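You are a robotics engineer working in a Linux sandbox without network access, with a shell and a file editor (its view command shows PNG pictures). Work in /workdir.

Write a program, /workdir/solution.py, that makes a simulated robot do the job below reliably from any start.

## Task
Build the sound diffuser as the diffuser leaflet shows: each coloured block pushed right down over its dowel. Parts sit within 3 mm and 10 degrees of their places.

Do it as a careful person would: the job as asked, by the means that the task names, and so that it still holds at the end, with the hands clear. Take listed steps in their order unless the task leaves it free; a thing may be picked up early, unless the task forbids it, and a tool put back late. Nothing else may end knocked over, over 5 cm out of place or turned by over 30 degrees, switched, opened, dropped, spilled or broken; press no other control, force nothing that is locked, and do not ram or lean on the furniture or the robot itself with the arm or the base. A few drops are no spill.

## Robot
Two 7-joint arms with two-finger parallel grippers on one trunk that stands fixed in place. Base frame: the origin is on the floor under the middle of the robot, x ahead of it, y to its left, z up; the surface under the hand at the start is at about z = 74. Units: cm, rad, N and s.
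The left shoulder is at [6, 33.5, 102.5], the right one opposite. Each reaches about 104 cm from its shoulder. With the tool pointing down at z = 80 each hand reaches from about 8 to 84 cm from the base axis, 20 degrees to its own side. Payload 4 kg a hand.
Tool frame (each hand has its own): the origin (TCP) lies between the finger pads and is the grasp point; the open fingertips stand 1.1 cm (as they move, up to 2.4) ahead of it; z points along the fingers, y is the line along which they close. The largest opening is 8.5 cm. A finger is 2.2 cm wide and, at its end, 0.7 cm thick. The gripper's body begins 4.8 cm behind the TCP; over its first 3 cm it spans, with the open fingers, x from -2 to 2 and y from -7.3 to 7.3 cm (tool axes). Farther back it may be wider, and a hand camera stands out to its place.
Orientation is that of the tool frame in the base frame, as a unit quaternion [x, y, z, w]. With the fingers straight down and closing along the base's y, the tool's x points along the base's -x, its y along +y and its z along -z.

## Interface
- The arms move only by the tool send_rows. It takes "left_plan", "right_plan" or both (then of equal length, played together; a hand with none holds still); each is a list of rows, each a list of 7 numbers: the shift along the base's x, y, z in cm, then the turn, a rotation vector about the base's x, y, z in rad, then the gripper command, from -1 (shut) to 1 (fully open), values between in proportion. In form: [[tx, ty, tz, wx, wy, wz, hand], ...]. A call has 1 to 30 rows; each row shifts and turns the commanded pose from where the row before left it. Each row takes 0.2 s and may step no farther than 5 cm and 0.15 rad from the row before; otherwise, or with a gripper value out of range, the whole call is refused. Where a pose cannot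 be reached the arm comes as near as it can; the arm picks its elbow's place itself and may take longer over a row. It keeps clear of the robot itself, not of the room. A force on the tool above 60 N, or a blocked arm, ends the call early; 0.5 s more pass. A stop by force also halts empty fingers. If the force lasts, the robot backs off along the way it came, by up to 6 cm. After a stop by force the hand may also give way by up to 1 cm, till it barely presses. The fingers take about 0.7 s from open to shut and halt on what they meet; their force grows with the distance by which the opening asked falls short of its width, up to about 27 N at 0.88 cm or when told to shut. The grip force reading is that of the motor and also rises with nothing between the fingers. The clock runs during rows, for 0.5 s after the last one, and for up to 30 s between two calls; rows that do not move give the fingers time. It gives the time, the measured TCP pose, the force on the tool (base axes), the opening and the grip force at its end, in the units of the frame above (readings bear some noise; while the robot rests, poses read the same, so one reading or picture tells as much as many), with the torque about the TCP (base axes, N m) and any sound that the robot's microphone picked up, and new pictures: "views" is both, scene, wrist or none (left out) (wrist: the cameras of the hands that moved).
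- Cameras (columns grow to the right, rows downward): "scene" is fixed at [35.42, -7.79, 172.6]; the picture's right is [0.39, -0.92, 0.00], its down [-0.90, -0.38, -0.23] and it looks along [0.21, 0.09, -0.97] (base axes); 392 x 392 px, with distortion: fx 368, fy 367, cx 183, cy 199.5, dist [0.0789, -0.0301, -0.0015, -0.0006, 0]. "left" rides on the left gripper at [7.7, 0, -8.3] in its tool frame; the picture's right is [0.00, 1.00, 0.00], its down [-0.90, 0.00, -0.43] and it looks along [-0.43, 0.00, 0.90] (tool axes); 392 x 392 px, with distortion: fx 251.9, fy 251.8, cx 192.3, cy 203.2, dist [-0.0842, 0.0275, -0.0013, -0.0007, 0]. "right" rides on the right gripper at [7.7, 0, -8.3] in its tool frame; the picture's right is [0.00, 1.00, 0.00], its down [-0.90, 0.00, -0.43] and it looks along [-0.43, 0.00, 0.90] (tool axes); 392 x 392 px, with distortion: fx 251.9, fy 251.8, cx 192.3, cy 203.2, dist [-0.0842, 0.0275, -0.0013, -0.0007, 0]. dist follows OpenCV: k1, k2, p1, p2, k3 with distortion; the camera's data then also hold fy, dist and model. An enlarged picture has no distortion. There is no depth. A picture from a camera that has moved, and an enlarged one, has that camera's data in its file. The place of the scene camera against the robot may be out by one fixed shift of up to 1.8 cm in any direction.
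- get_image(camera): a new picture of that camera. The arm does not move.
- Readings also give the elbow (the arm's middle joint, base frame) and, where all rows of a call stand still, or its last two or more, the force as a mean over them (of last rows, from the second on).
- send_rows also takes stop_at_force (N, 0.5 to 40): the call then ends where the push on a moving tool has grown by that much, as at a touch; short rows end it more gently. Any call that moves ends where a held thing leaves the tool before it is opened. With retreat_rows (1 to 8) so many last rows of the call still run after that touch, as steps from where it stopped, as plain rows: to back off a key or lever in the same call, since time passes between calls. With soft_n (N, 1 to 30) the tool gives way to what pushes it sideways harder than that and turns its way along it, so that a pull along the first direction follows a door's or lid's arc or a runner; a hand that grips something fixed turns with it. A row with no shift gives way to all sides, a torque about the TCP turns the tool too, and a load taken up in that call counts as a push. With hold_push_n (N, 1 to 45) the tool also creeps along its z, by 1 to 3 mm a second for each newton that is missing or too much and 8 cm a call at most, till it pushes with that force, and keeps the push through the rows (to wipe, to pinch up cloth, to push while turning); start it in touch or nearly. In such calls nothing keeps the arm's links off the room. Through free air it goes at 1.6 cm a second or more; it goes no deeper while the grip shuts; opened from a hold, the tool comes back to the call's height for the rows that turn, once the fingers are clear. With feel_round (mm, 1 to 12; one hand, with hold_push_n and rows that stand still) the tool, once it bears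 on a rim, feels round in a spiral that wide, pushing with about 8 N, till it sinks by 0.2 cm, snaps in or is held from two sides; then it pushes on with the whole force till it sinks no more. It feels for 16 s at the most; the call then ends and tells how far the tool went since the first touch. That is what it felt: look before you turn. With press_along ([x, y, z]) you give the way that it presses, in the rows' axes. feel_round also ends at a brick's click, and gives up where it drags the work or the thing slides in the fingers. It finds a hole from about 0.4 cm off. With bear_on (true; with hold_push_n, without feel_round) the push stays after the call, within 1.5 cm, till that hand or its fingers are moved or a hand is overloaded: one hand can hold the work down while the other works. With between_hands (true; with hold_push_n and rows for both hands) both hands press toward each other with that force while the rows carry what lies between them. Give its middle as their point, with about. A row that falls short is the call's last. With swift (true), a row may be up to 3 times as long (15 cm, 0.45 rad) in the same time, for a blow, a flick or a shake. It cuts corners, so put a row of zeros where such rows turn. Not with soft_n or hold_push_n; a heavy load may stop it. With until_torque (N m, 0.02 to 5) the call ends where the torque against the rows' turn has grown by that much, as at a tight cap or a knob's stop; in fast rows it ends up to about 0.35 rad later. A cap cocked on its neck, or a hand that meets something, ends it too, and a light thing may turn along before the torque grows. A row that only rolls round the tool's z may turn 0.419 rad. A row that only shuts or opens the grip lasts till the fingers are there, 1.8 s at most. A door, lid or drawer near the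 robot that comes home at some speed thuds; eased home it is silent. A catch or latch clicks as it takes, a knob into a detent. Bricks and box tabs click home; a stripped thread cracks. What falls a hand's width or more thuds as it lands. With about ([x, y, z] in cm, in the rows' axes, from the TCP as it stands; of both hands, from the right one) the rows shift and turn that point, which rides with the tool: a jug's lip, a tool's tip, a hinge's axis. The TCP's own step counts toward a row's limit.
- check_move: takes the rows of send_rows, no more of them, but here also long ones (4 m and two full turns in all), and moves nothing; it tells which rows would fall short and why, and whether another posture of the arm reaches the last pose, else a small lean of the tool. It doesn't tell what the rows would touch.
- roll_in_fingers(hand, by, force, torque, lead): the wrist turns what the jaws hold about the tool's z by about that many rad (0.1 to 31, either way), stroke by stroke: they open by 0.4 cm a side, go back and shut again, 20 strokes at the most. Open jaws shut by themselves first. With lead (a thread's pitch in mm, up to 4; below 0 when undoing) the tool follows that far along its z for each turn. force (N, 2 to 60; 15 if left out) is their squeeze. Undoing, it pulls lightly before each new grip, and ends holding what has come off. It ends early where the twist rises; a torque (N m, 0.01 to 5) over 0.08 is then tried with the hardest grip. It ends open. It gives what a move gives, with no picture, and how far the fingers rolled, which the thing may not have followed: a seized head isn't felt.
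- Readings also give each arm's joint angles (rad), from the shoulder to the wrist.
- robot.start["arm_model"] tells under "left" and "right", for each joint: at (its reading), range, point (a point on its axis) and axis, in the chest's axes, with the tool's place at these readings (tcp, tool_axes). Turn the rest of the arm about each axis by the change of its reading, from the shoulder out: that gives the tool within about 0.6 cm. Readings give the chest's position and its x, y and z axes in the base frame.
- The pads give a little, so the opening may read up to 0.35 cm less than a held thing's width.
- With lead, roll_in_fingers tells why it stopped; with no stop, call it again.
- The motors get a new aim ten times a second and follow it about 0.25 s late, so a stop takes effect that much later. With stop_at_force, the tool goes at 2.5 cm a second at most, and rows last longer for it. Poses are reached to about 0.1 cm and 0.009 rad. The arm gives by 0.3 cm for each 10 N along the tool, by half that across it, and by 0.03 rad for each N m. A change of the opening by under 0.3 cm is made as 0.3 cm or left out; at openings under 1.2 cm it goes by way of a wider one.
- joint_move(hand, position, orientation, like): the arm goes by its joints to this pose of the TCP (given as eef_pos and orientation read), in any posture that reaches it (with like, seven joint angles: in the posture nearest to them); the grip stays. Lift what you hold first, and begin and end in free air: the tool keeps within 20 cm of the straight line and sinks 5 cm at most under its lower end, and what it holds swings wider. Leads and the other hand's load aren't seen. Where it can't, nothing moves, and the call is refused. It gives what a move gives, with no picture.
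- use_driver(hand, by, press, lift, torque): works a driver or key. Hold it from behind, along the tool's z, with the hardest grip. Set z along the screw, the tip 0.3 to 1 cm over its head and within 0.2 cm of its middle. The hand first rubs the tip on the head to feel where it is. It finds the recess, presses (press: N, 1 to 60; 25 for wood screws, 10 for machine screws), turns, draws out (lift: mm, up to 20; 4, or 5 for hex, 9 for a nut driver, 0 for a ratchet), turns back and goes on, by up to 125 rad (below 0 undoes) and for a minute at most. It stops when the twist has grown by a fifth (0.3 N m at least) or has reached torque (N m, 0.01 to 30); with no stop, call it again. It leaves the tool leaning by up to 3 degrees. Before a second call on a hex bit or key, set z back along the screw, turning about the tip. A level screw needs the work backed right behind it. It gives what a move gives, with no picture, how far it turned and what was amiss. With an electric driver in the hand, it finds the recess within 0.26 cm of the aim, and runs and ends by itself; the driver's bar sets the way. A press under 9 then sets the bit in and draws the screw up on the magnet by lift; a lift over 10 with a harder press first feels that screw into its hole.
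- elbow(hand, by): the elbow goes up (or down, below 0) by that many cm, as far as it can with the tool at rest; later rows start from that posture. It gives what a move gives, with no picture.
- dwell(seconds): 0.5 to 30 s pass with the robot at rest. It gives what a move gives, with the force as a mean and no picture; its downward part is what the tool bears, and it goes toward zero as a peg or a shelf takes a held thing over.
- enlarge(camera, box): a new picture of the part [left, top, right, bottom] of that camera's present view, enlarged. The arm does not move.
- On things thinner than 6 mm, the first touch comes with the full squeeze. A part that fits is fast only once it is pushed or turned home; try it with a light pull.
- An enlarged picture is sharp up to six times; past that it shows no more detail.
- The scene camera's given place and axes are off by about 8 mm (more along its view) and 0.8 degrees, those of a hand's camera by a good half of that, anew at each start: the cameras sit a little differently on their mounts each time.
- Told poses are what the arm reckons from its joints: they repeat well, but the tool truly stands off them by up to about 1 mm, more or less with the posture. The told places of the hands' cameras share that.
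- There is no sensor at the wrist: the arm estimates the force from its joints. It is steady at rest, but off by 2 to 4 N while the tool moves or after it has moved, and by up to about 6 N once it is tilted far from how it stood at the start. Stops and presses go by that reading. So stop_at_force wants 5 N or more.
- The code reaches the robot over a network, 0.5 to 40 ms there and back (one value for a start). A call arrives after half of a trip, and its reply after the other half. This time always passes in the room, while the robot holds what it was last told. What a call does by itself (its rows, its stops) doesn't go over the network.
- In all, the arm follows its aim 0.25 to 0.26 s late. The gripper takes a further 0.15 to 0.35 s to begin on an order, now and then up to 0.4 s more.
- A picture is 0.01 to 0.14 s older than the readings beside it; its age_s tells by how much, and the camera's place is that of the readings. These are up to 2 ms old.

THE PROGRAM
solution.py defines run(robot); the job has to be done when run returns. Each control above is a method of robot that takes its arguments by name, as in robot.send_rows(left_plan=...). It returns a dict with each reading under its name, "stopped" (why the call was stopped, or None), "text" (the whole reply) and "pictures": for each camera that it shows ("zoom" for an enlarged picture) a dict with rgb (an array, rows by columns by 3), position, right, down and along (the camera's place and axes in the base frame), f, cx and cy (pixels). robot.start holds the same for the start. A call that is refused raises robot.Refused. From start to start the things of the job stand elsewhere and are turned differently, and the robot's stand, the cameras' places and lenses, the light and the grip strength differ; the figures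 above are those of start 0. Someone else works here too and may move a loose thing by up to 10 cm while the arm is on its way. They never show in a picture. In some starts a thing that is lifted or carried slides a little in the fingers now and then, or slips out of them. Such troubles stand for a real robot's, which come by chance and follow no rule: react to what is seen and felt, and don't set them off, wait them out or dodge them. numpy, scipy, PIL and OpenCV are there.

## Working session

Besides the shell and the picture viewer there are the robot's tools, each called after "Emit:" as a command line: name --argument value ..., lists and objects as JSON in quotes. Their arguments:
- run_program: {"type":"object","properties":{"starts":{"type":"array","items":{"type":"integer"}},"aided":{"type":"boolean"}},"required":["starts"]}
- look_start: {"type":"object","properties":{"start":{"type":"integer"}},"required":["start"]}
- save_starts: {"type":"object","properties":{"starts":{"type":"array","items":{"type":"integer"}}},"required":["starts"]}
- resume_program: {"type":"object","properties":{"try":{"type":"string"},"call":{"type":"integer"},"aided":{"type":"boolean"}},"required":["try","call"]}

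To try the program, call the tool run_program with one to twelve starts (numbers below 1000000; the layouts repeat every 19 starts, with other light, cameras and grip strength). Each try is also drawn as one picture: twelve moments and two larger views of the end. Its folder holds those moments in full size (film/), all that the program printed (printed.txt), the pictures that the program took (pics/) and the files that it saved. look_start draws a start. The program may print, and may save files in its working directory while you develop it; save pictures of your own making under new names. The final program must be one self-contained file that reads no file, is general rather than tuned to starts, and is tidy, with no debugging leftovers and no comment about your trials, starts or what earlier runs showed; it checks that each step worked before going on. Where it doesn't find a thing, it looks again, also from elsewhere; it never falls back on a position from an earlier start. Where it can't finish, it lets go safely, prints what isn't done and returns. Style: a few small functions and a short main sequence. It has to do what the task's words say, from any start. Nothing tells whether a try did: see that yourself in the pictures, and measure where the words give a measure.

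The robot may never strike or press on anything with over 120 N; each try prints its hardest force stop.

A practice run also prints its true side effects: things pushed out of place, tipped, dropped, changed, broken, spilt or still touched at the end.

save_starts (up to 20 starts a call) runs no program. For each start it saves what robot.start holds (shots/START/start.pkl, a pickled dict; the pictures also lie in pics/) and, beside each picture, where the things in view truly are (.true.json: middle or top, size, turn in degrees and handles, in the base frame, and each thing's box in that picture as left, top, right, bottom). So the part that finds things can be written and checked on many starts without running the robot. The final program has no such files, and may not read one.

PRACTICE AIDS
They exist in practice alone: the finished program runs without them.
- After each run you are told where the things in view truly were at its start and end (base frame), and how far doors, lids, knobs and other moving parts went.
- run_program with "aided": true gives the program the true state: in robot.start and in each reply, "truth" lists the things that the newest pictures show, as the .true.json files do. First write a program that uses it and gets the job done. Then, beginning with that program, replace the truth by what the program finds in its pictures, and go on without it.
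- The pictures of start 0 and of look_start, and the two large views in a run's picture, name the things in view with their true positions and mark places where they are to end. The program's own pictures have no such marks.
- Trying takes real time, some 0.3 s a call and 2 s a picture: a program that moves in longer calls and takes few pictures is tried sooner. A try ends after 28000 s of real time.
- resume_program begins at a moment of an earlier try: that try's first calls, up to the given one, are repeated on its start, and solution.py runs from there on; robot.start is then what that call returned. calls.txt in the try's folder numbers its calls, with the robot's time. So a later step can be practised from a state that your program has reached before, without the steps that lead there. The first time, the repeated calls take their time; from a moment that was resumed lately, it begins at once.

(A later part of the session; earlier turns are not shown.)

```bash
cd /workdir; cat src/c_things.py; cat dev/lib.py dev/t1.py dev/base.py
```

```text
# ---------------------------------------------------------------- the things on the table

SLIDING = np.array([0.5, 0.5, 0, 0, 0, 0.1])                   # how far off a seed on the table may be
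RESTING = np.array([1, 1, 0.03, 0.002, 0.002, 0.3])            # leeway of a thing on a level face
LOOSE = np.array([1, 1, 1, 0.3, 0.3, 0.3])


def block_size(colour):
    return np.array([SIDE, SIDE, HEIGHT[colour]])


ROUGH = {colour: box_shape(Box(np.eye(4), block_size(colour)), colour, 1.4) for colour in HEIGHT}
FINE = {colour: box_shape(Box(np.eye(4), block_size(colour)), colour, 0.4) for colour in HEIGHT}


def cell_frame(cell, height=0.0):
    return frame([(cell[0] - 1.5) * PITCH, (cell[1] - 1.5) * PITCH + GRID_Y, height])


def dowel_shape(cell, eye):
    """The outline that a dowel has from the eye, all in the board's frame."""
    foot = cell_frame(cell)[:3, 3]
    towards = np.arctan2(*(eye - foot)[1::-1])
    angles = towards + np.array([-1.57, -1.57, 1.57, 1.57, -0.6, 0, 0.6, 2.54, 3.14, 3.74])
    outward = np.c_[np.cos(angles), np.sin(angles), 0 * angles]
    points = foot + outward * DOWEL_RADIUS + np.outer([0.3, 0.6, 0.3, 0.6, 0, 0, 0, 1, 1, 1], UP) * DOWEL_HEIGHT
    points[7:] -= 0.08 * outward[7:]
    ways = np.r_[[UP] * 4, np.cross(UP, outward[4:])]
    return Shape(points, ways, np.tile(UP, (10, 2, 1)), np.zeros(10, int), np.zeros((0, 3)), np.zeros((0, 3)), np.zeros(0, int))


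class Board:
    """The backboard with the blocks that sit on it."""
    PLATE = Box(frame(-BOARD[2] / 2 * UP), BOARD)

    def __init__(self):
        self.pose = None
        self.seated = {}        # cell: (colour, pose in the board's frame)

    def blocks(self):
        return [Box(pose, block_size(colour)) for colour, pose in self.seated.values()]

    def boxes(self, without=None):
        dowels = [Box(cell_frame(cell, DOWEL_HEIGHT / 2), np.array([2 * DOWEL_RADIUS] * 2 + [DOWEL_HEIGHT]))
                  for cell in CELLS if cell not in self.seated and cell != without]
        return carried(self.pose, [self.PLATE, *self.blocks(), *dowels])

    def shape(self, view, pose, spacing):
        """What the view shows of the board if it lies about at this pose."""
        eye = placed(np.linalg.inv(pose), view.eye[None])[0]
        plate = box_shape(self.PLATE, "wood", spacing)
        parts = [plate._replace(spots=plate.spots * [1.6, 1.2, 1], normals=plate.normals * UP),
                 box_shape(Box(frame([0, STRIP_Y, 0]), STRIP), "dark", spacing)]
        parts += [box_shape(Box(seat, block_size(colour)), colour, spacing * 1.5) for colour, seat in self.seated.values()]
        parts += [dowel_shape(cell, eye) for cell in CELLS if cell not in self.seated and spacing < 1]
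        shape = joined(parts)
        edge, spot = (first_hit(eye, points - eye, self.blocks()) > 0.995 for points in (shape.points, shape.spots))
        edge &= shape.points[:, 2] > -0.01
        return Shape(*(field[edge] for field in shape[:4]), *(field[spot] for field in shape[4:]))

    def match_near(self, view, guess, off=1.0, leeway=RESTING):
        """Fit the board to a view, from a pose that is good to about off (cm)."""
        spread = np.array([0.5, 0.5, 0, 0, 0, 0.03]) * off
        seeds = nudged(guess, np.r_[np.zeros((1, 6)), RANDOM.normal(size=(300, 6))] * spread)
        rough = search(view, self.shape(view, guess, 0.99), seeds, spread / 2, slack=0.3 * off)[0]
        return refine(view, self.shape(view, rough, 0.4), rough, leeway)

    def match_anywhere(self, view):
        """Find the board in a view, whichever way it is turned."""
        top = TABLE + BOARD[2]
        middles = level_frames(np.arange(30, 85, 1.5), np.arange(-40, 40, 1.5), top, [0])
        probes = np.c_[grid(*[np.linspace(-7, 7, 7)] * 2), np.zeros(49)]
        woody = view.colours_at(placed(middles, probes))[COLOURS.index("wood")].mean(1)
        middles = middles[np.argsort(-woody)[:100]] if self.pose is None else \
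            middles[distance(middles, self.pose) < 13]
        matches = []
        for quarter in range(4):
            yaws = np.radians(90 * quarter + np.arange(-42, 45, 6))
            seeds = (middles[:, None] @ frame(turn=np.outer(yaws, UP))).reshape(-1, 4, 4)
            shape = self.shape(view, middles[len(middles) // 2] @ frame(turn=yaws[7] * UP), 2.5)
            rough = search(view, shape, seeds, SLIDING * [1, 1, 0, 0, 0, 0.4], slack=0.8)[0]
            matches.append(self.match_near(view, rough))
        return max(matches, key=lambda match: match.score * min(1, match.seen + 0.4))


def resting_blocks(view, colour, lying=False):
    """Matches for the blocks of a colour that stand (or lie) on the table."""
    height = TABLE + (SIDE if lying else HEIGHT[colour]) / 2
    middles = level_frames(np.arange(18, 92, 1.1), np.arange(-55, 55, 1.1), height, [0])
    probes = np.r_[np.eye(3), -np.eye(3)] * 0.9
    middles = middles[view.colours_at(placed(middles, probes))[COLOURS.index(colour)].mean(1) > 0.45]
    if not len(middles):
        return []
    turns = frame(turn=np.outer(np.radians(np.arange(0, 180 if lying else 90, 15)), UP))
    if lying:
        turns = turns @ frame(turn=[0, np.pi / 2, 0])
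    poses = search(view, ROUGH[colour], (middles[:, None] @ turns).reshape(-1, 4, 4), SLIDING, count=8)
    return [refine(view, FINE[colour], pose, RESTING) for pose in poses]


def plan_spots():
    """Spots in the leaflet's drawing: nine in each cell, and some on the FRONT label."""
    cells = (np.array(CELLS)[:, None] - 1.5 + grid(*[(-0.3, 0, 0.3)] * 2)).reshape(-1, 2)
    label = grid(np.linspace(-1.5, 1.5, 7), [(STRIP_Y - GRID_Y) / PITCH])
    return np.pad(np.r_[cells, label] * PLAN_PITCH, ((0, 0), (0, 1)))


def read_plan(view, near=None):
    """The pose of the leaflet's FROM ABOVE drawing, its colour for each cell, and how sure that is."""
    lean = frame(turn=-np.pi / 2 * UP) @ frame(turn=[LEAFLET_LEAN, 0, 0])
    spots = plan_spots()

    def read(poses):
        found = view.colours_at(placed(poses, spots))
        cells = found[:4, :, :144].reshape(4, len(poses), 16, 9).mean(3)
        fours = np.sort(cells, 2)[..., -4:].mean((0, 2))
        return cells, fours + 0.1 * found[COLOURS.index("dark"), :, 144:].mean(1)

    if near is None:
        poses = level_frames(np.arange(60, 110, 0.8), np.arange(-45, 35, 0.8), PLAN_Z, [0]) @ lean
        poses = poses[view.colours_at(placed(poses, spots[4:144:9]))[:3].max(2).min(0) > 0.5]
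        poses = np.concatenate([nudged(poses, np.r_[np.zeros(5), yaw]) for yaw in np.radians(np.arange(-24, 25, 8))])
        if not len(poses):
            return None, {}, 0.0
        near = poses[read(poses)[1].argmax()]
    for scale in (1, 0.6, 0.3, 0.2):
        steps = RANDOM.normal(size=(300, 6)) * SLIDING * scale
        near = nudged(near, steps[np.argsort(-read(nudged(near, steps))[1])[:8]].mean(0))
    cells = read(near[None])[0][:, 0]
    plan = {cell: COLOURS[index] for cell, index in zip(CELLS, cells.argmax(0))}
    even = all(list(plan.values()).count(colour) == 4 for colour in HEIGHT)
    return near, plan, even * np.diff(np.sort(cells, 0)[-2:], axis=0).min()


def stand_boxes(drawing):
    """The leaflet and its stand, from the pose of its drawing."""
    level = drawing @ frame(turn=[-LEAFLET_LEAN, 0, 0])
    return carried(drawing, [span([-34.5, -7.5, -3], [9.5, 24.5, 0.2])]) + \
        carried(level, [span([-35.5, -4.4, TABLE - PLAN_Z], [10.5, 16, -6.5])])

import sys,time,json,pickle,glob,os
exec(''.join(open(f).read() for f in sorted(glob.glob('/workdir/src/[a-z]_*.py'))))
np.set_printoptions(suppress=True,precision=2,linewidth=200)
def yaw(p): return np.degrees(np.arctan2(p[1,0],p[0,0]))
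def maps(v):
    pal=np.array([[255,220,0],[255,0,0],[0,200,200],[255,255,255],[160,90,30],[60,0,120]],float)
    c=np.einsum('khw,kc->hwc',v.colours,pal).clip(0,255)
    e=np.dstack([(v.edges.min(0)==0)*255.]*3)
    return np.hstack([v.rgb,c,e]).astype(np.uint8)
def draw(im,v,shape,pose,col=(0,255,0),k=2):
    P=placed(pose,shape.points); f=((turned(pose,shape.faces)*(v.eye-P)[:,None]).sum(2)>0).any(1)&v.locate(P)[3]
    for u in v.project(P[f])[0]: cv2.circle(im,tuple(np.round((u+.5)*k-.5).astype(int).tolist()),1,col,-1)
def big(v,k=2): return cv2.resize(v.rgb.astype(np.uint8),None,fx=k,fy=k,interpolation=cv2.INTER_CUBIC)
def show(im,f='/tmp/a.png'): cv2.imwrite(f,im[...,::-1])
import sys,time,json,pickle
exec(''.join(open(f'/workdir/src/{n}.py').read() for n in('a_head','b_vision','c_things')))
np.set_printoptions(suppress=True,precision=2,linewidth=200)
def yaw(p): return np.degrees(np.arctan2(p[1,0],p[0,0]))
for s in map(int,sys.argv[1:]):
    d=pickle.load(open(f'/workdir/shots/{s}/start.pkl','rb'))
    th={}
    for c in ['scene','left','right']:
        for t in json.load(open(f'/workdir/shots/{s}/pics/000_{c}.true.json'))['things']: th[(t['name'],tuple(t['centre']))]=t
    th=list(th.values())
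    pic=d['pictures']['scene']; t0=time.time(); v=View(pic,table_tint(pic['rgb']))
    t1=time.time(); dr,plan,sure=read_plan(v); t2=time.time()
    print(s,'plan',dr[:3,3],round(yaw(dr)),round(sure,2),'/'.join(''.join(plan[(i,j)][0] for i in range(4)) for j in (3,2,1,0)),end='')
    b=Board(); m=b.match_anywhere(v); b.pose=m.pose; t3=time.time()
    tb=[t for t in th if 'board' in t['name']][0]; sh=m.pose[:2,3]-tb['centre'][:2]
    print('  board',sh,round((yaw(m.pose)-tb['yaw']+180)%360-180,1),round(m.score,2),round(m.seen,2))
    v=v.hidden_by(stand_boxes(dr))
    line=[]
    for col in HEIGHT:
        out=[]
        for m in sorted(resting_blocks(v,col),key=lambda m:-m.score):
            e=[np.linalg.norm(m.pose[:2,3]-sh-t['centre'][:2]) for t in th if col in t['name']]
            if m.score>.3: out.append(f'{m.score*100:.0f}'+(f'(e{min(e):.0f})' if min(e)>1 else ''))
        line.append(col[0]+': '+' '.join(out))
    print('  ',*line)
import numpy as np, pickle
from scipy.spatial.transform import Rotation as Rot
np.set_printoptions(suppress=True,precision=4,linewidth=200)
DOWN=np.diag([-1.,1,-1])
def ori(yaw,tilt=0):
    return Rot.from_euler('z',yaw,degrees=True).as_matrix()@Rot.from_euler('y',-tilt,degrees=True).as_matrix()@DOWN
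class B:
    def __init__(s,robot):
        s.robot=robot; s.r=robot.start; s.grip={'left':1,'right':1}; s.log=[]
        s.cmd={h:s.pose(h) for h in s.grip}
    def pose(s,h): return np.array(s.r[h+'_eef_pos']),Rot.from_quat(s.r[h+'_orientation']).as_matrix()
    def go(s,h,p,R,g=None,step=4,still=0,tag='',**kw):
        if g is not None: s.grip[h]=g
        p=np.array(p,float)
        p0,R0=s.cmd[h]; d=p-p0; w=Rot.from_matrix(R@R0.T).as_rotvec()
        n=int(max(1,np.ceil(np.linalg.norm(d)/step),np.ceil(np.linalg.norm(w)/0.13)))
        r=s.robot.send_rows(**{h+'_plan':[[*(d/n),*(w/n),s.grip[h]]]*n+[[0]*6+[s.grip[h]]]*still},**kw); s.r=r
        p1,R1=s.pose(h); s.cmd[h]=(p,R) if not r['stopped'] else (p0+d*((p1-p0)@d)/(d@d),R) if 'on the row' in r['stopped'] else (p1,R1)
        print(tag,h,'t',r['time_s'],'at',p1,'err',np.round(p1-p,2),np.round(Rot.from_matrix(R1@R.T).as_rotvec(),3),(r['stopped'] or '')[:60],r[h+'_force'],r[h+'_opening'],r[h+'_grasp_force'],r.get('sound',''))
        return r
    def shot(s,h,name,box=None):
        r=s.robot.get_image(camera=h) if box is None else s.robot.enlarge(camera=h,box=box)
        s.log.append((name,h,{k:v for k,v in s.r.items() if k not in('pictures',)},list(r['pictures'].values())[0],r.get('truth')))
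        return r
    def save(s): pickle.dump(s.log,open('log.pkl','wb'))
```

```bash
cd /workdir; cat solution.py; cat dev/geo.py; python - <<'E'
import pickle,json
d=pickle.load(open('shots/0/start.pkl','rb'))
print(d.keys())
print(json.dumps(d['arm_model'],default=str)[:3000])
print(d['text'][:1500])
E
ls runs runs/005_start0 runs/005_start0/pics | head -60; cat runs/005_start0/printed.txt | head -70
```

```text
import numpy as np, pickle
from scipy.spatial.transform import Rotation as Rot
np.set_printoptions(suppress=True,precision=4,linewidth=200)
DOWN=np.diag([-1.,1,-1])
def ori(yaw,tilt=0):
    return Rot.from_euler('z',yaw,degrees=True).as_matrix()@Rot.from_euler('y',-tilt,degrees=True).as_matrix()@DOWN
class B:
    def __init__(s,robot):
        s.robot=robot; s.r=robot.start; s.grip={'left':1,'right':1}; s.log=[]
        s.cmd={h:s.pose(h) for h in s.grip}
    def pose(s,h): return np.array(s.r[h+'_eef_pos']),Rot.from_quat(s.r[h+'_orientation']).as_matrix()
    def go(s,h,p,R,g=None,step=4,still=0,tag='',**kw):
        if g is not None: s.grip[h]=g
        p=np.array(p,float)
        p0,R0=s.cmd[h]; d=p-p0; w=Rot.from_matrix(R@R0.T).as_rotvec()
        n=int(max(1,np.ceil(np.linalg.norm(d)/step),np.ceil(np.linalg.norm(w)/0.13)))
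        r=s.robot.send_rows(**{h+'_plan':[[*(d/n),*(w/n),s.grip[h]]]*n+[[0]*6+[s.grip[h]]]*still},**kw); s.r=r
        p1,R1=s.pose(h); s.cmd[h]=(p,R) if not r['stopped'] else (p0+d*((p1-p0)@d)/(d@d),R) if 'on the row' in r['stopped'] else (p1,R1)
        print(tag,h,'t',r['time_s'],'at',p1,'err',np.round(p1-p,2),np.round(Rot.from_matrix(R1@R.T).as_rotvec(),3),(r['stopped'] or '')[:60],r[h+'_force'],r[h+'_opening'],r[h+'_grasp_force'],r.get('sound',''))
        return r
    def shot(s,h,name,box=None):
        r=s.robot.get_image(camera=h) if box is None else s.robot.enlarge(camera=h,box=box)
        s.log.append((name,h,{k:v for k,v in s.r.items() if k not in('pictures',)},list(r['pictures'].values())[0],r.get('truth')))
        return r
    def save(s): pickle.dump(s.log,open('log.pkl','wb'))
def run(robot):
    b=B(robot); go=b.go; h='right'
    go('left',[36,42,103],ori(30))
    def zoom(name,P):
        pic=robot.start['pictures']['scene']
        q=np.array(P)-pic['position']; u=pic['f']*(q@pic['right'])/(q@pic['along'])+pic['cx']; v=pic['f']*(q@pic['down'])/(q@pic['along'])+pic['cy']
        b.shot('scene',name,[int(u-70),int(v-70),int(u+70),int(v+70)])
    go(h,[38,-10,105],ori(-90,-30),g=.27)
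    go(h,[38,-2,105],ori(-90,-90),still=2); zoom('top',[38,-10,105])
    R=Rot.from_euler('y',-90,degrees=True).as_matrix()
    for sg in (R,R.T):
        print(robot.check_move(right_plan=[[0,0,0,*Rot.from_matrix(sg).as_rotvec(),.27]])['text'])
    go(h,[38,-2,105],R@ori(-90,-90),still=2); zoom('side',[38,-10,105]); print(b.r['text'])
    print(robot.check_move(right_plan=[[0,0,1,0,0,0,.27]]))
    b.save()
import numpy as np, cv2, pickle
from scipy.spatial.transform import Rotation as Rot
from scipy.optimize import least_squares
log=pickle.load(open('/workdir/runs/003_start0/log.pkl','rb'))
def proj(pic,pos,R,P):
    q=(P-pos)@R; x=q[:,0]/q[:,2]; y=q[:,1]/q[:,2]
    k1,k2,p1,p2,k3=pic.get('dist',np.zeros(5)); r=x*x+y*y; s=1+k1*r+k2*r*r
    return np.c_[pic['f']*(x*s+2*p1*x*y+p2*(r+2*x*x))+pic['cx'],pic.get('fy',pic['f'])*(y*s+p1*(r+2*y*y)+2*p2*x*y)+pic['cy']]
def cam(pic,c):
    R=np.c_[pic['right'],pic['down'],pic['along']]
    return pic['position']+R@c[:3],R@Rot.from_rotvec(c[3:6]).as_matrix()
names='cx cy cz rx ry rz bx by bz yaw W L pitch off rad dh sw s0 s1 ch'.split()
x0=np.array([0,0,0,0,0,0,68.8,-2.7,75.2,np.radians(-95),18,19.4,4.2,.7,.4,1.4,14.4,-9.3,-7.9,0.08])
def model(x,eye):
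    bx,by,bz,yaw,W,L,pitch,off,rad,dh,sw,s0,s1,ch=x[6:]
    Rb=Rot.from_euler('z',yaw).as_matrix(); o=np.array([bx,by,bz]); e=(eye-o)@Rb
    P=[];T=[]
    def line(a,b,n):
        a=np.array(a,float);b=np.array(b,float)
        for t in np.linspace(.06,.94,n): P.append(a+(b-a)*t);T.append((b-a)/np.linalg.norm(b-a))
    for (xa,xb,ya,yb) in [(-W/2,W/2,-L/2,L/2),(-sw/2,sw/2,s0,s1)]:
        n=30 if yb>0 else 3
        line([xa,ya,0],[xb,ya,0],30);line([xa,yb,0],[xb,yb,0],30);line([xa,ya,0],[xa,yb,0],n);line([xb,ya,0],[xb,yb,0],n)
    for i in range(4):
        for j in range(4):
            c=np.array([(i-1.5)*pitch,(j-1.5)*pitch+off,0]); a=np.arctan2(e[1]-c[1],e[0]-c[0])
            for s in(-1,1):
                for z in(.3,.6): P.append(c+[rad*np.cos(a+s*np.pi/2),rad*np.sin(a+s*np.pi/2),z*dh]);T.append([0,0,1])
            for b in (-.6,0,.6):
                P.append(c+[rad*np.cos(a+b),rad*np.sin(a+b),0]);T.append([-np.sin(a+b),np.cos(a+b),0])
                P.append(c+[-(rad-ch)*np.cos(a+b),-(rad-ch)*np.sin(a+b),dh]);T.append([-np.sin(a+b),np.cos(a+b),0])
    return np.array(P)@Rb.T+o,np.array(T)@Rb.T
def measure(pic,uv,nn,K):
    img=pic['rgb'].astype(np.float32); s=np.arange(-K-1,K+1.01,.5)
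    g=(uv[:,None]+s[None,:,None]*nn[:,None]).astype(np.float32)
    pr=cv2.remap(img,g[...,0],g[...,1],cv2.INTER_CUBIC,borderMode=cv2.BORDER_REPLICATE)
    d=np.linalg.norm(pr[:,2:]-pr[:,:-2],axis=2); s=s[1:-1]
    k=np.clip((d*np.exp(-.5*(s/K)**2)).argmax(1),1,len(s)-2); i=np.arange(len(k))
    a,b,c=d[i,k-1],d[i,k],d[i,k+1]
    o=s[k]+.5*np.clip(.5*(a-c)/np.minimum(a-2*b+c,-1e-3),-1,1)
    ok=(b>8)&(uv>3).all(1)&(uv<388).all(1)&(pr.max(2).min(1)>25)
    return o,ok
pics=[l[3] for l in log if l[0].startswith('cal')]
x=x0.copy()
for it,K in enumerate([10,8,6,4,3,2,2,2]):
    obs=[]
    for pic in pics:
        pos,R=cam(pic,x); P,T=model(x,pos); uv=proj(pic,pos,R,P); t=proj(pic,pos,R,P+.01*T)-uv; t/=np.linalg.norm(t,axis=1)[:,None]; nn=np.c_[-t[:,1],t[:,0]]
        o,ok=measure(pic,uv,nn,K); obs.append((uv+o[:,None]*nn,nn,ok))
    free=list(range(10)) if it<3 else [i for i in range(19) if i not in(10,)]
    def res(y,per=False):
        z=x.copy(); z[free]=y; out=[]
        for pic,(q,nn,ok) in zip(pics,obs):
            pos,R=cam(pic,z); P,_=model(z,pos); out.append(((proj(pic,pos,R,P)-q)*nn).sum(1)[ok])
        return out if per else np.concatenate(out)
    r=least_squares(res,x[free],loss='cauchy',f_scale=K/5,max_nfev=8); x[free]=r.x
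    print(K,[round(float(np.median(abs(a))),2) for a in res(r.x,True)])
print({n:round(float(v),4) for n,v in zip(names,x)})
ims=[]
for pic in pics:
    pos,R=cam(pic,x); P,T=model(x,pos); uv=proj(pic,pos,R,P)
    im=cv2.resize(pic['rgb'],None,fx=2,fy=2,interpolation=cv2.INTER_CUBIC)
    for u in uv: cv2.circle(im,tuple(np.round((u+.5)*2-.5).astype(int).tolist()),1,(0,255,0),-1)
    ims.append(im)
cv2.imwrite('/tmp/a.png',np.hstack([ims[1],ims[3]])[...,::-1])
for l in log[:9]:
    r=l[2]; h=l[1]; Rt=Rot.from_quat(r[h+'_orientation']).as_matrix(); pic=l[3]
    print(l[0],np.round((pic['position']-r[h+'_eef_pos'])@Rt,3),np.round(Rt.T@pic['right'],4),np.round(Rt.T@pic['along'],4),pic['f'],pic['cx'],pic['cy'])
dict_keys(['stopped', 'text', 'time_s', 'left_eef_pos', 'left_orientation', 'left_force', 'left_ft_torque', 'left_opening', 'left_grasp_force', 'left_joint angles', 'left_elbow', 'right_eef_pos', 'right_orientation', 'right_force', 'right_ft_torque', 'right_opening', 'right_grasp_force', 'right_joint angles', 'right_elbow', 'chest position', 'chest axes', 'pictures', 'arm_model'])
{"left": {"at": [-0.07871, 0.52482, -0.70791, 1.32453, 0.33632, 1.41145, 2.52776], "range": [[-3.05433, 3.05433], [-2.19911, 2.19911], [-3.05433, 3.05433], [0.03491, 2.53073], [-3.05433, 3.05433], [-2.04204, 2.04204], [-3.05433, 3.05433]], "point": [[6.0, 33.0, -12.84], [5.96, 33.54, 0.0], [16.42, 35.0, 18.21], [26.6, 35.32, 36.62], [43.11, 22.95, 33.53], [51.65, 16.91, 31.86], [51.64, 16.9, 15.11]], "axis": [[0.0, 0.0, -1.0], [-0.0787, 0.9969, 0.0], [0.4995, 0.0394, 0.8654], [0.5012, 0.8017, -0.3258], [0.8071, -0.5688, -0.1582], [0.5761, 0.8174, 0.0001], [0.0005, -0.0001, -1.0]], "slides": [false, false, false, false, false, false, false], "tcp": [51.65, 16.89, 0.91], "tool_axes": [[-1.0, 0.0002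, -0.0005], [0.0002, 1.0, -0.0001], [0.0005, -0.0001, -1.0]]}, "right": {"at": [-0.48834, 0.72431, -1.0547, 1.38858, 0.62413, 1.38492, 2.57122], "range": [[-3.05433, 3.05433], [-2.19911, 2.19911], [-3.05433, 3.05433], [0.03491, 2.53073], [-3.05433, 3.05433], [-2.04204, 2.04204], [-3.05433, 3.05433]], "point": [[6.0, -33.0, -12.84], [5.75, -33.47, 0.0], [17.76, -40.58, 15.76], [29.85, -46.64, 31.88], [46.9, -35.15, 28.38], [55.66, -29.54, 26.41], [55.61, -29.5, 9.66]], "axis": [[0.0, 0.0, 1.0], [0.4691, 0.8831, 0.0], [-0.5852, 0.3108, -0.749], [-0.3438, 0.7414, 0.5763], [-0.8283, -0.5286, 0.1858], [-0.5376, 0.8432, 0.0026], [0.0023, -0.0016, 1.0]], "slides": [false, false, false, false, false, false, false], "tcp": [55.58, -29.48, -4.54], "tool_axes": [[-1.0, 0.0028, 0.0023], [0.0028, 1.0, 0.0016], [-0.0023, 0.0016, -1.0]]}}
time_s: 0.0
left_eef_pos: [51.67, 16.89, 103.39]
left_orientation: [0.0, 1.0, 0.0, 0.0]
left_force: [0.0, 0.0, 0.0]
left_ft_torque: [0.0, 0.0, 0.0]
left_opening: 8.5
left_grasp_force: 0.2
left_joint angles: [-0.079, 0.525, -0.709, 1.325, 0.337, 1.412, 2.527]
left_elbow: [26.59, 35.31, 139.1]
right_eef_pos: [55.58, -29.48, 97.94]
right_orientation: [0.002, 1.0, 0.001, -0.001]
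right_force: [0.0, 0.0, 0.0]
right_ft_torque: [0.0, 0.0, 0.0]
right_opening: 8.5
right_grasp_force: 0.0
right_joint angles: [-0.489, 0.724, -1.054, 1.389, 0.625, 1.386, 2.571]
right_elbow: [29.92, -46.61, 134.4]
chest position: [-0.0, -0.01, 102.48]
chest axes: [[1.0, 0.0, 0.0], [0.0, 1.0, 0.0], [0.0, 0.0, 1.0]]
runs:
002_start0
003_start0
004_start0
005_start0
006_start0

runs/005_start0:
calls.txt
film
film.png
log.pkl
pics
printed.txt
solution.py

runs/005_start0/pics:
000_left.json
000_left.png
000_right.json
000_right.png
000_scene.json
000_scene.png
003_right.json
003_right.png
008_right.json
008_right.png
012_right.json
012_right.png
050_scene.json
050_scene.png
052_right.json
052_right.png
054_right.json
054_right.png
 left t 1.7 at [ 49.96  40.   102.96] err [-0.04  0.   -0.04] [-0.004 -0.002 -0.002]  [-1.1, -0.1, 0.3] 8.5 0.0 
 right t 4.0 at [ 75.91 -17.45  91.95] err [ 0.01  0.05 -0.05] [-0.001  0.     0.   ]  [0.6, 1.9, 0.2] 6.44 0.1 
 right t 5.5 at [ 75.88 -17.48  84.17] err [-0.02  0.02 -0.03] [-0.001  0.     0.   ]  [0.2, -0.7, 1.4] 6.44 0.0 
 right t 7.3 at [ 75.89 -17.5   84.18] err [-0.01  0.   -0.02] [-0.001  0.     0.   ]  [0.4, -0.7, 1.5] 3.99 26.6 
 right t 8.9 at [ 75.89 -17.5   94.02] err [-0.01  0.    0.02] [0.001 0.    0.001]  [0.1, 0.8, -1.0] 3.99 26.2 
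 right t 10.2 at [75.5  -5.4  93.91] err [-0.05 -0.01 -0.09] [-0.003  0.001  0.001]  [0.2, -0.4, -1.5] 3.99 26.7 
 right t 11.3 at [75.5  -5.41 87.36] err [-0.05 -0.02 -0.04] [-0.001 -0.003  0.002]  [0.5, 0.4, -0.8] 3.99 27.6 
   up right t 12.2 at [75.49 -5.37 87.37] err [-0.06  0.02 -0.03] [-0.001 -0.003  0.002]  [0.5, 0.4, -0.7] 3.99 27.0 
off(0, 0) right t 14.8 at [75.53 -5.36 85.39] err [-0.02  0.03  0.49] [ 0.001 -0.001  0.002] stopped in row 9 (right hand): the force on the tool changed [0.8, 1.2, 1.3] 3.99 26.5 
        [('diffuser backboard', [68.8, -2.7, 75.3], -95.0, 0), ('white block', [75.6, -5.3, 80.2], -95.0, 0)]
   lift right t 15.7 at [75.5  -5.35 87.56] err [-0.03  0.01 -0.04] [-0.001 -0.003  0.002]  [-0.4, 0.6, 0.2] 3.99 26.9 
   up right t 16.6 at [75.73 -5.4  87.38] err [-0.02 -0.01 -0.02] [-0.001 -0.003  0.002]  [-0.1, 0.7, -0.4] 3.99 26.3 
off(0.2, 0) right t 18.3 at [75.64 -5.35 86.5 ] err [-0.11  0.04  1.6 ] [-0.001 -0.001  0.002] stopped in row 6 (right hand): the force on the tool changed [1.0, 0.9, -0.6] 3.99 26.6 
        [('diffuser backboard', [68.8, -2.7, 75.3], -95.0, 0), ('white block', [75.6, -5.3, 81.3], -95.0, 0)]
21.3 stopped in row 2 (right hand): it sank and bears again, or is held from two sides; the commanded pose is now the measured one [75.73, -5.41, 85.36] [0.043, 0.983, -0.006, 0.178] [1.2, 1.6, -0.1] d in row 2 (right hand): it sank and bears again, or is held from two sides; the commanded pose is now the measured one
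        [('diffuser backboard', [68.9, -2.7, 75.3], -95.0, 0), ('white block', [75.7, -5.3, 80.2], -95.0, 0)]
   lift right t 22.1 at [75.7  -5.33 87.62] err [-0.03  0.08  0.02] [-0.001 -0.001  0.002]  [0.0, 0.7, -0.1] 3.99 27.0 
   up right t 23.1 at [75.44 -5.4  87.36] err [ 0.09 -0.01 -0.04] [ 0.001 -0.001  0.002]  [0.9, 1.4, -0.6] 3.99 26.2 
off(-0.2, 0) right t 24.7 at [75.38 -5.38 86.75] err [0.03 0.01 1.85] [-0.001 -0.001  0.002] stopped in row 6 (right hand): the force on the tool changed [0.5, 1.4, 0.9] 3.99 26.8 
        [('diffuser backboard', [68.9, -2.7, 75.3], -95.0, 0), ('white block', [75.3, -5.3, 81.6], -95.0, 1)]
31.4 stopped in row 2 (right hand): it sank and bears again, or is held from two sides; the commanded pose is now the measured one [75.55, -5.17, 85.39] [0.043, 0.983, -0.016, 0.18] [0.6, 0.2, 0.2] d in row 2 (right hand): it sank and bears again, or is held from two sides; the commanded pose is now the measured one
        [('diffuser backboard', [68.8, -2.7, 75.3], -95.0, 0), ('white block', [75.5, -5.3, 80.3], -95.0, 1)]
   lift right t 32.2 at [75.55 -5.15 87.55] err [ 0.    0.02 -0.05] [-0.001  0.001 -0.   ]  [0.6, 0.5, 0.6] 3.99 26.6 
   up right t 33.1 at [75.54 -5.18 87.32] err [-0.01  0.01 -0.08] [-0.001  0.001 -0.   ]  [1.1, -0.8, 0.4] 3.99 27.1 
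off(0, 0.2) right t 35.8 at [75.56 -5.23 85.39] err [ 0.01 -0.04  0.49] [-0.001 -0.001 -0.   ] stopped in row 9 (right hand): the force on the tool changed [0.8, 1.1, -0.1] 3.99 26.7 
        [('diffuser backboard', [68.7, -2.6, 75.3], -95.0, 0), ('white block', [75.5, -5.2, 80.3], -95.0, 1)]
   lift right t 36.7 at [75.57 -5.2  87.56] err [ 0.01  0.03 -0.04] [-0.001  0.001 -0.   ]  [-0.3, 0.7, 0.3] 3.99 26.4 
   up right t 37.6 at [75.52 -5.59 87.42] err [-0.03 -0.    0.02] [-0.001  0.001 -0.   ]  [-0.3, 0.2, -1.0] 3.99 26.5 
off(0, -0.2) right t 39.2 at [75.58 -5.56 86.74] err [0.03 0.03 1.84] [-0.002  0.001 -0.003] stopped in row 6 (right hand): the force on the tool changed [0.1, 1.4, 1.0] 3.99 26.7 
        [('diffuser backboard', [68.7, -2.6, 75.3], -95.0, 0), ('white block', [75.5, -5.5, 81.6], -95.0, 1)]
43.4 stopped in row 2 (right hand): it sank and bears again, or is held from two sides; the commanded pose is now the measured one [75.73, -5.58, 85.39] [0.045, 0.984, -0.006, 0.173] [0.3, 0.0, 1.2] d in row 2 (right hand): it sank and bears again, or is held from two sides; the commanded pose is now the measured one
        [('diffuser backboard', [68.8, -2.8, 75.3], -96.0, 0), ('white block', [75.6, -5.5, 80.3], -95.0, 2)]
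   lift right t 44.1 at [75.78 -5.56 87.38] err [ 0.05  0.02 -0.22] [ 0.002  0.003 -0.004]  [0.8, 1.0, -0.3] 3.99 26.6 
   up right t 45.0 at [75.8  -5.16 87.34] err [-0.   -0.02 -0.06] [ 0.002  0.001 -0.004]  [0.6, 1.2, -0.4] 3.99 27.0 
off(0.25, 0.25) right t 46.8 at [75.89 -5.14 86.75] err [ 0.09 -0.    1.85] [ 0.002  0.001 -0.004] stopped in row 6 (right hand): the force on the tool changed [-0.3, 0.9, 0.1] 3.99 27.0 
        [('diffuser backboard', [68.8, -2.8, 75.3], -96.0, 0), ('white block', [75.8, -5.1, 81.6], -95.0, 2)]
54.0 stopped in row 2 (right hand): it sank and bears again, or is held from two sides; the commanded pose is now the measured one [75.78, -5.7, 85.39] [0.044, 0.984, -0.006, 0.174] [0.8, 1.4, -0.5] d in row 2 (right hand): it sank and bears again, or is held from two sides; the commanded pose is now the measured one
        [('diffuser backboard', [68.8, -2.9, 75.3], -96.0, 0), ('white block', [75.6, -5.6, 80.3], -95.0, 2)]
   lift right t 54.9 at [75.72 -5.71 87.51] err [-0.06 -0.01 -0.09] [ 0.001 -0.001 -0.002]  [-0.4, -0.6, 0.2] 3.99 26.7 
 right t 56.7 at [75.52 -5.42 96.88] err [-0.03 -0.03 -0.12] [ 0.001 -0.001 -0.002]  [0.0, -0.5, -0.5] 3.99 27.3 
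 right t 61.0 at [ 35.93 -24.94  96.94] err [-0.07  0.06 -0.06] [-0.002 -0.003 -0.002]  [0.7, 2.3, -0.1] 3.99 26.1 
 right t 64.5 at [ 35.94 -24.94  89.91] err [-0.06  0.06 -0.09] [-0.     0.003 -0.003]  [3.0, 0.5, 0.1] 3.99 26.6 
 right t 68.4 at [ 35.97 -24.89  81.58] err [-0.03  0.11 -0.12] [-0.005 -0.001  0.001]  [4.7, 0.3, -1.0] 3.99 26.8 
time_s: 70.7
left_eef_pos: [49.96, 39.99, 102.96]
left_orientation: [0.0, 1.0, 0.0, 0.0]
left_force: [-0.5, -0.9, 0.2]
left_ft_torque: [0.19, -0.13, -0.04]
left_opening: 8.5
left_grasp_force: 0.0
left_joint angles: [-0.644, 0.438, -0.735, 1.473, 0.295, 1.344, 3.032]
left_elbow: [19.51, 44.0, 140.79]
right_eef_pos: [35.95, -24.97, 79.58]
right_orientation: [0.64, 0.642, 0.299, -0.298]
right_force: [2.8, 0.6, -1.3]
right_ft_torque: [-0.21, 0.43, 0.41]
right_opening: 3.99
right_grasp_force: 26.6
right_joint angles: [-0.941, 0.974, -0.642, 2.208, -0.503, 0.545, 2.496]
right_elbow: [25.8, -61.31, 126.4]
right joints allow a turn about the tool's z of: [6.283, -2.443]
chest position: [-0.0, -0.01, 102.48]
chest axes: [[1.0, 0.0, 0.0], [0.0, 1.0, 0.0], [0.0, 0.0, 1.0]]
stopped in row 9 (right hand): the force on the tool changed by as much as was asked; the commanded pose now lies on the row's line, as far along as the tool got
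 right t 72.1 at [ 35.95 -24.94  79.54] err [ 0.    0.03 -0.04] [-0.001 -0.002  0.002]  [2.6, 0.4, -1.0] 8.5 0.0 
 right t 73.2 at [ 35.95 -24.92  91.56] err [ 0.    0.05 -0.02] [-0.006 -0.003 -0.001]  [3.1, -0.6, -0.5] 8.5 0.0 
 right t 75.4 at [ 35.98 -20.92  91.6 ] err [0.03 0.05 0.02] [ 0.    -0.003 -0.003]  [0.8, -0.4, -0.8] 8.5 0.0 
 right t 76.6 at [ 35.94 -16.93  87.56] err [-0.01  0.04 -0.02] [-0.001 -0.    -0.   ]  [-0.5, 2.0, -0.6] 8.5 0.1 
```

View /workdir/start0/pics/000_scene.png

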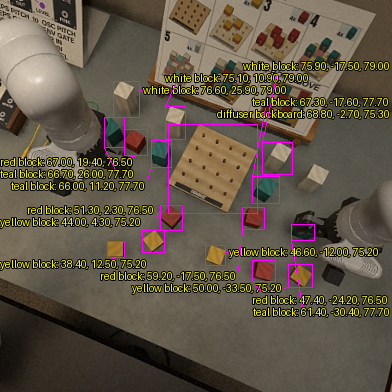

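```bash
cd /workdir; tail -12 runs/006_start0/printed.txt | cut -c1-900; df -h /workdir /tmp | cat; python - <<'E'
import pickle,numpy as np
log=pickle.load(open('runs/004_start0/log.pkl','rb'))
for l in log: print(l[0],l[1],l[2][l[1]+'_eef_pos'] if l[1]!='scene' else '',l[2].get('right_opening'),list(l[3].keys()), l[3]['rgb'].shape)
print(log[0][3]['position'],log[0][3]['right'])
print(log[0][4][:2] if len(log[0])>4 else None)
E
grep -n "left the tool" -B3 -A2 runs/004_start0/printed.txt | cut -c1-260 | head -20
```

```text
right_orientation: [-0.001, 0.707, 0.708, 0.001]
right_force: [3.3, 1.4, 0.0]
right_mean force: [3.3, 1.37, -0.08]
right_ft_torque: [-0.25, 0.24, 0.73]
right_opening: 5.42
right_grasp_force: 0.0
right_joint angles: [-0.801, 1.59, -1.634, 2.253, 0.44, 0.131, 2.676]
right_elbow: [34.39, -64.1, 102.31]
right joints allow a turn about the tool's z of: [6.283, -1.222]
chest position: [-0.0, -0.01, 102.48]
chest axes: [[1.0, 0.0, 0.0], [0.0, 1.0, 0.0], [0.0, 0.0, 1.0]]
{'stopped': None, 'text': 'every row is in reach', 'every row is in reach': '', 'pictures': {}}
Filesystem      Size  Used Avail Use% Mounted on
/dev/vda        252G  1.4G   80G   2% /
/dev/vda        252G  1.4G   80G   2% /
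pre right [46.57, -12.06, 87.92] 6.44 ['position', 'right', 'down', 'along', 'f', 'cx', 'cy', 'fy', 'dist', 'model', 'age_s', 'rgb'] (392, 392, 3)
held right [46.53, -11.99, 91.95] 3.99 ['position', 'right', 'down', 'along', 'f', 'cx', 'cy', 'fy', 'dist', 'model', 'age_s', 'rgb'] (392, 392, 3)
hover0 right [62.62, -8.43, 80.19] 3.99 ['position', 'right', 'down', 'along', 'f', 'cx', 'cy', 'fy', 'dist', 'model', 'age_s', 'rgb'] (392, 392, 3)
hover1 right [62.66, -8.45, 80.15] 3.99 ['position', 'right', 'down', 'along', 'f', 'cx', 'cy', 'fy', 'dist', 'model', 'age_s', 'rgb'] (392, 392, 3)
down right [62.66, -8.46, 78.15] 3.99 ['position', 'right', 'down', 'along', 'f', 'cx', 'cy', 'fy', 'dist', 'model', 'age_s', 'rgb'] (392, 392, 3)
[ 38.99 -12.34  96.32] [-0.0305  0.9996 -0.006 ]
[{'name': 'diffuser backboard', 'centre': [68.8, -2.7, 75.3], 'size': [18.0, 19.4, 2.6], 'yaw': -95.0, 'tilt': 0, 'foot_top_z': [74.0, 76.6]}, {'name': 'yellow block', 'centre': [38.4, 12.5, 75.2], 'size': [4.0, 4.0, 2.5], 'yaw': 23.0, 'tilt': 0, 'foot_top_z': [74.0, 76.5]}]
93-ax0 off-0.1 right t 34.3 at [62.63 -8.43 78.16] err [0.02 0.02 0.46] [ 0.006 -0.002 -0.001] stopped in row 9 (right hand): the force on the tool changed by as much as was asked; the commanded pose now lies on the row's line, as far along as the tool got [0.
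94-        [('diffuser backboard', [68.7, -2.7, 75.3], -95.0, 0), ('yellow block', [62.7, -8.4, 76.5], -95.0, 1)]
95-   lift right t 35.0 at [62.68 -8.41 80.46] err [0.05 0.02 0.06] [ 0.002  0.008 -0.001] None [1.3, 0.5, 0.6] 3.74 1.6 
96:   up right t 35.4 at [62.57 -8.43 80.34] err [0.06 0.02 0.14] [ 0.002  0.008 -0.001] stopped in row 1 (right hand): the held thing left the tool; the commanded pose is now the measured one [2.3, 0.1, 1.1] 1.93 1.8 
97-ax0 off-0.2 right t 36.8 at [62.6  -8.48 80.02] err [ 0.09 -0.03  2.32] [ 0.002  0.008 -0.001] stopped in row 5 (right hand): the force on the tool changed by as much as was asked; the commanded pose now lies on the row's line, as far along as the tool got 
98-        [('diffuser backboard', [68.7, -2.7, 75.3], -95.0, 0), ('yellow block', [62.7, -8.4, 76.4], -93.0, 0)]
```

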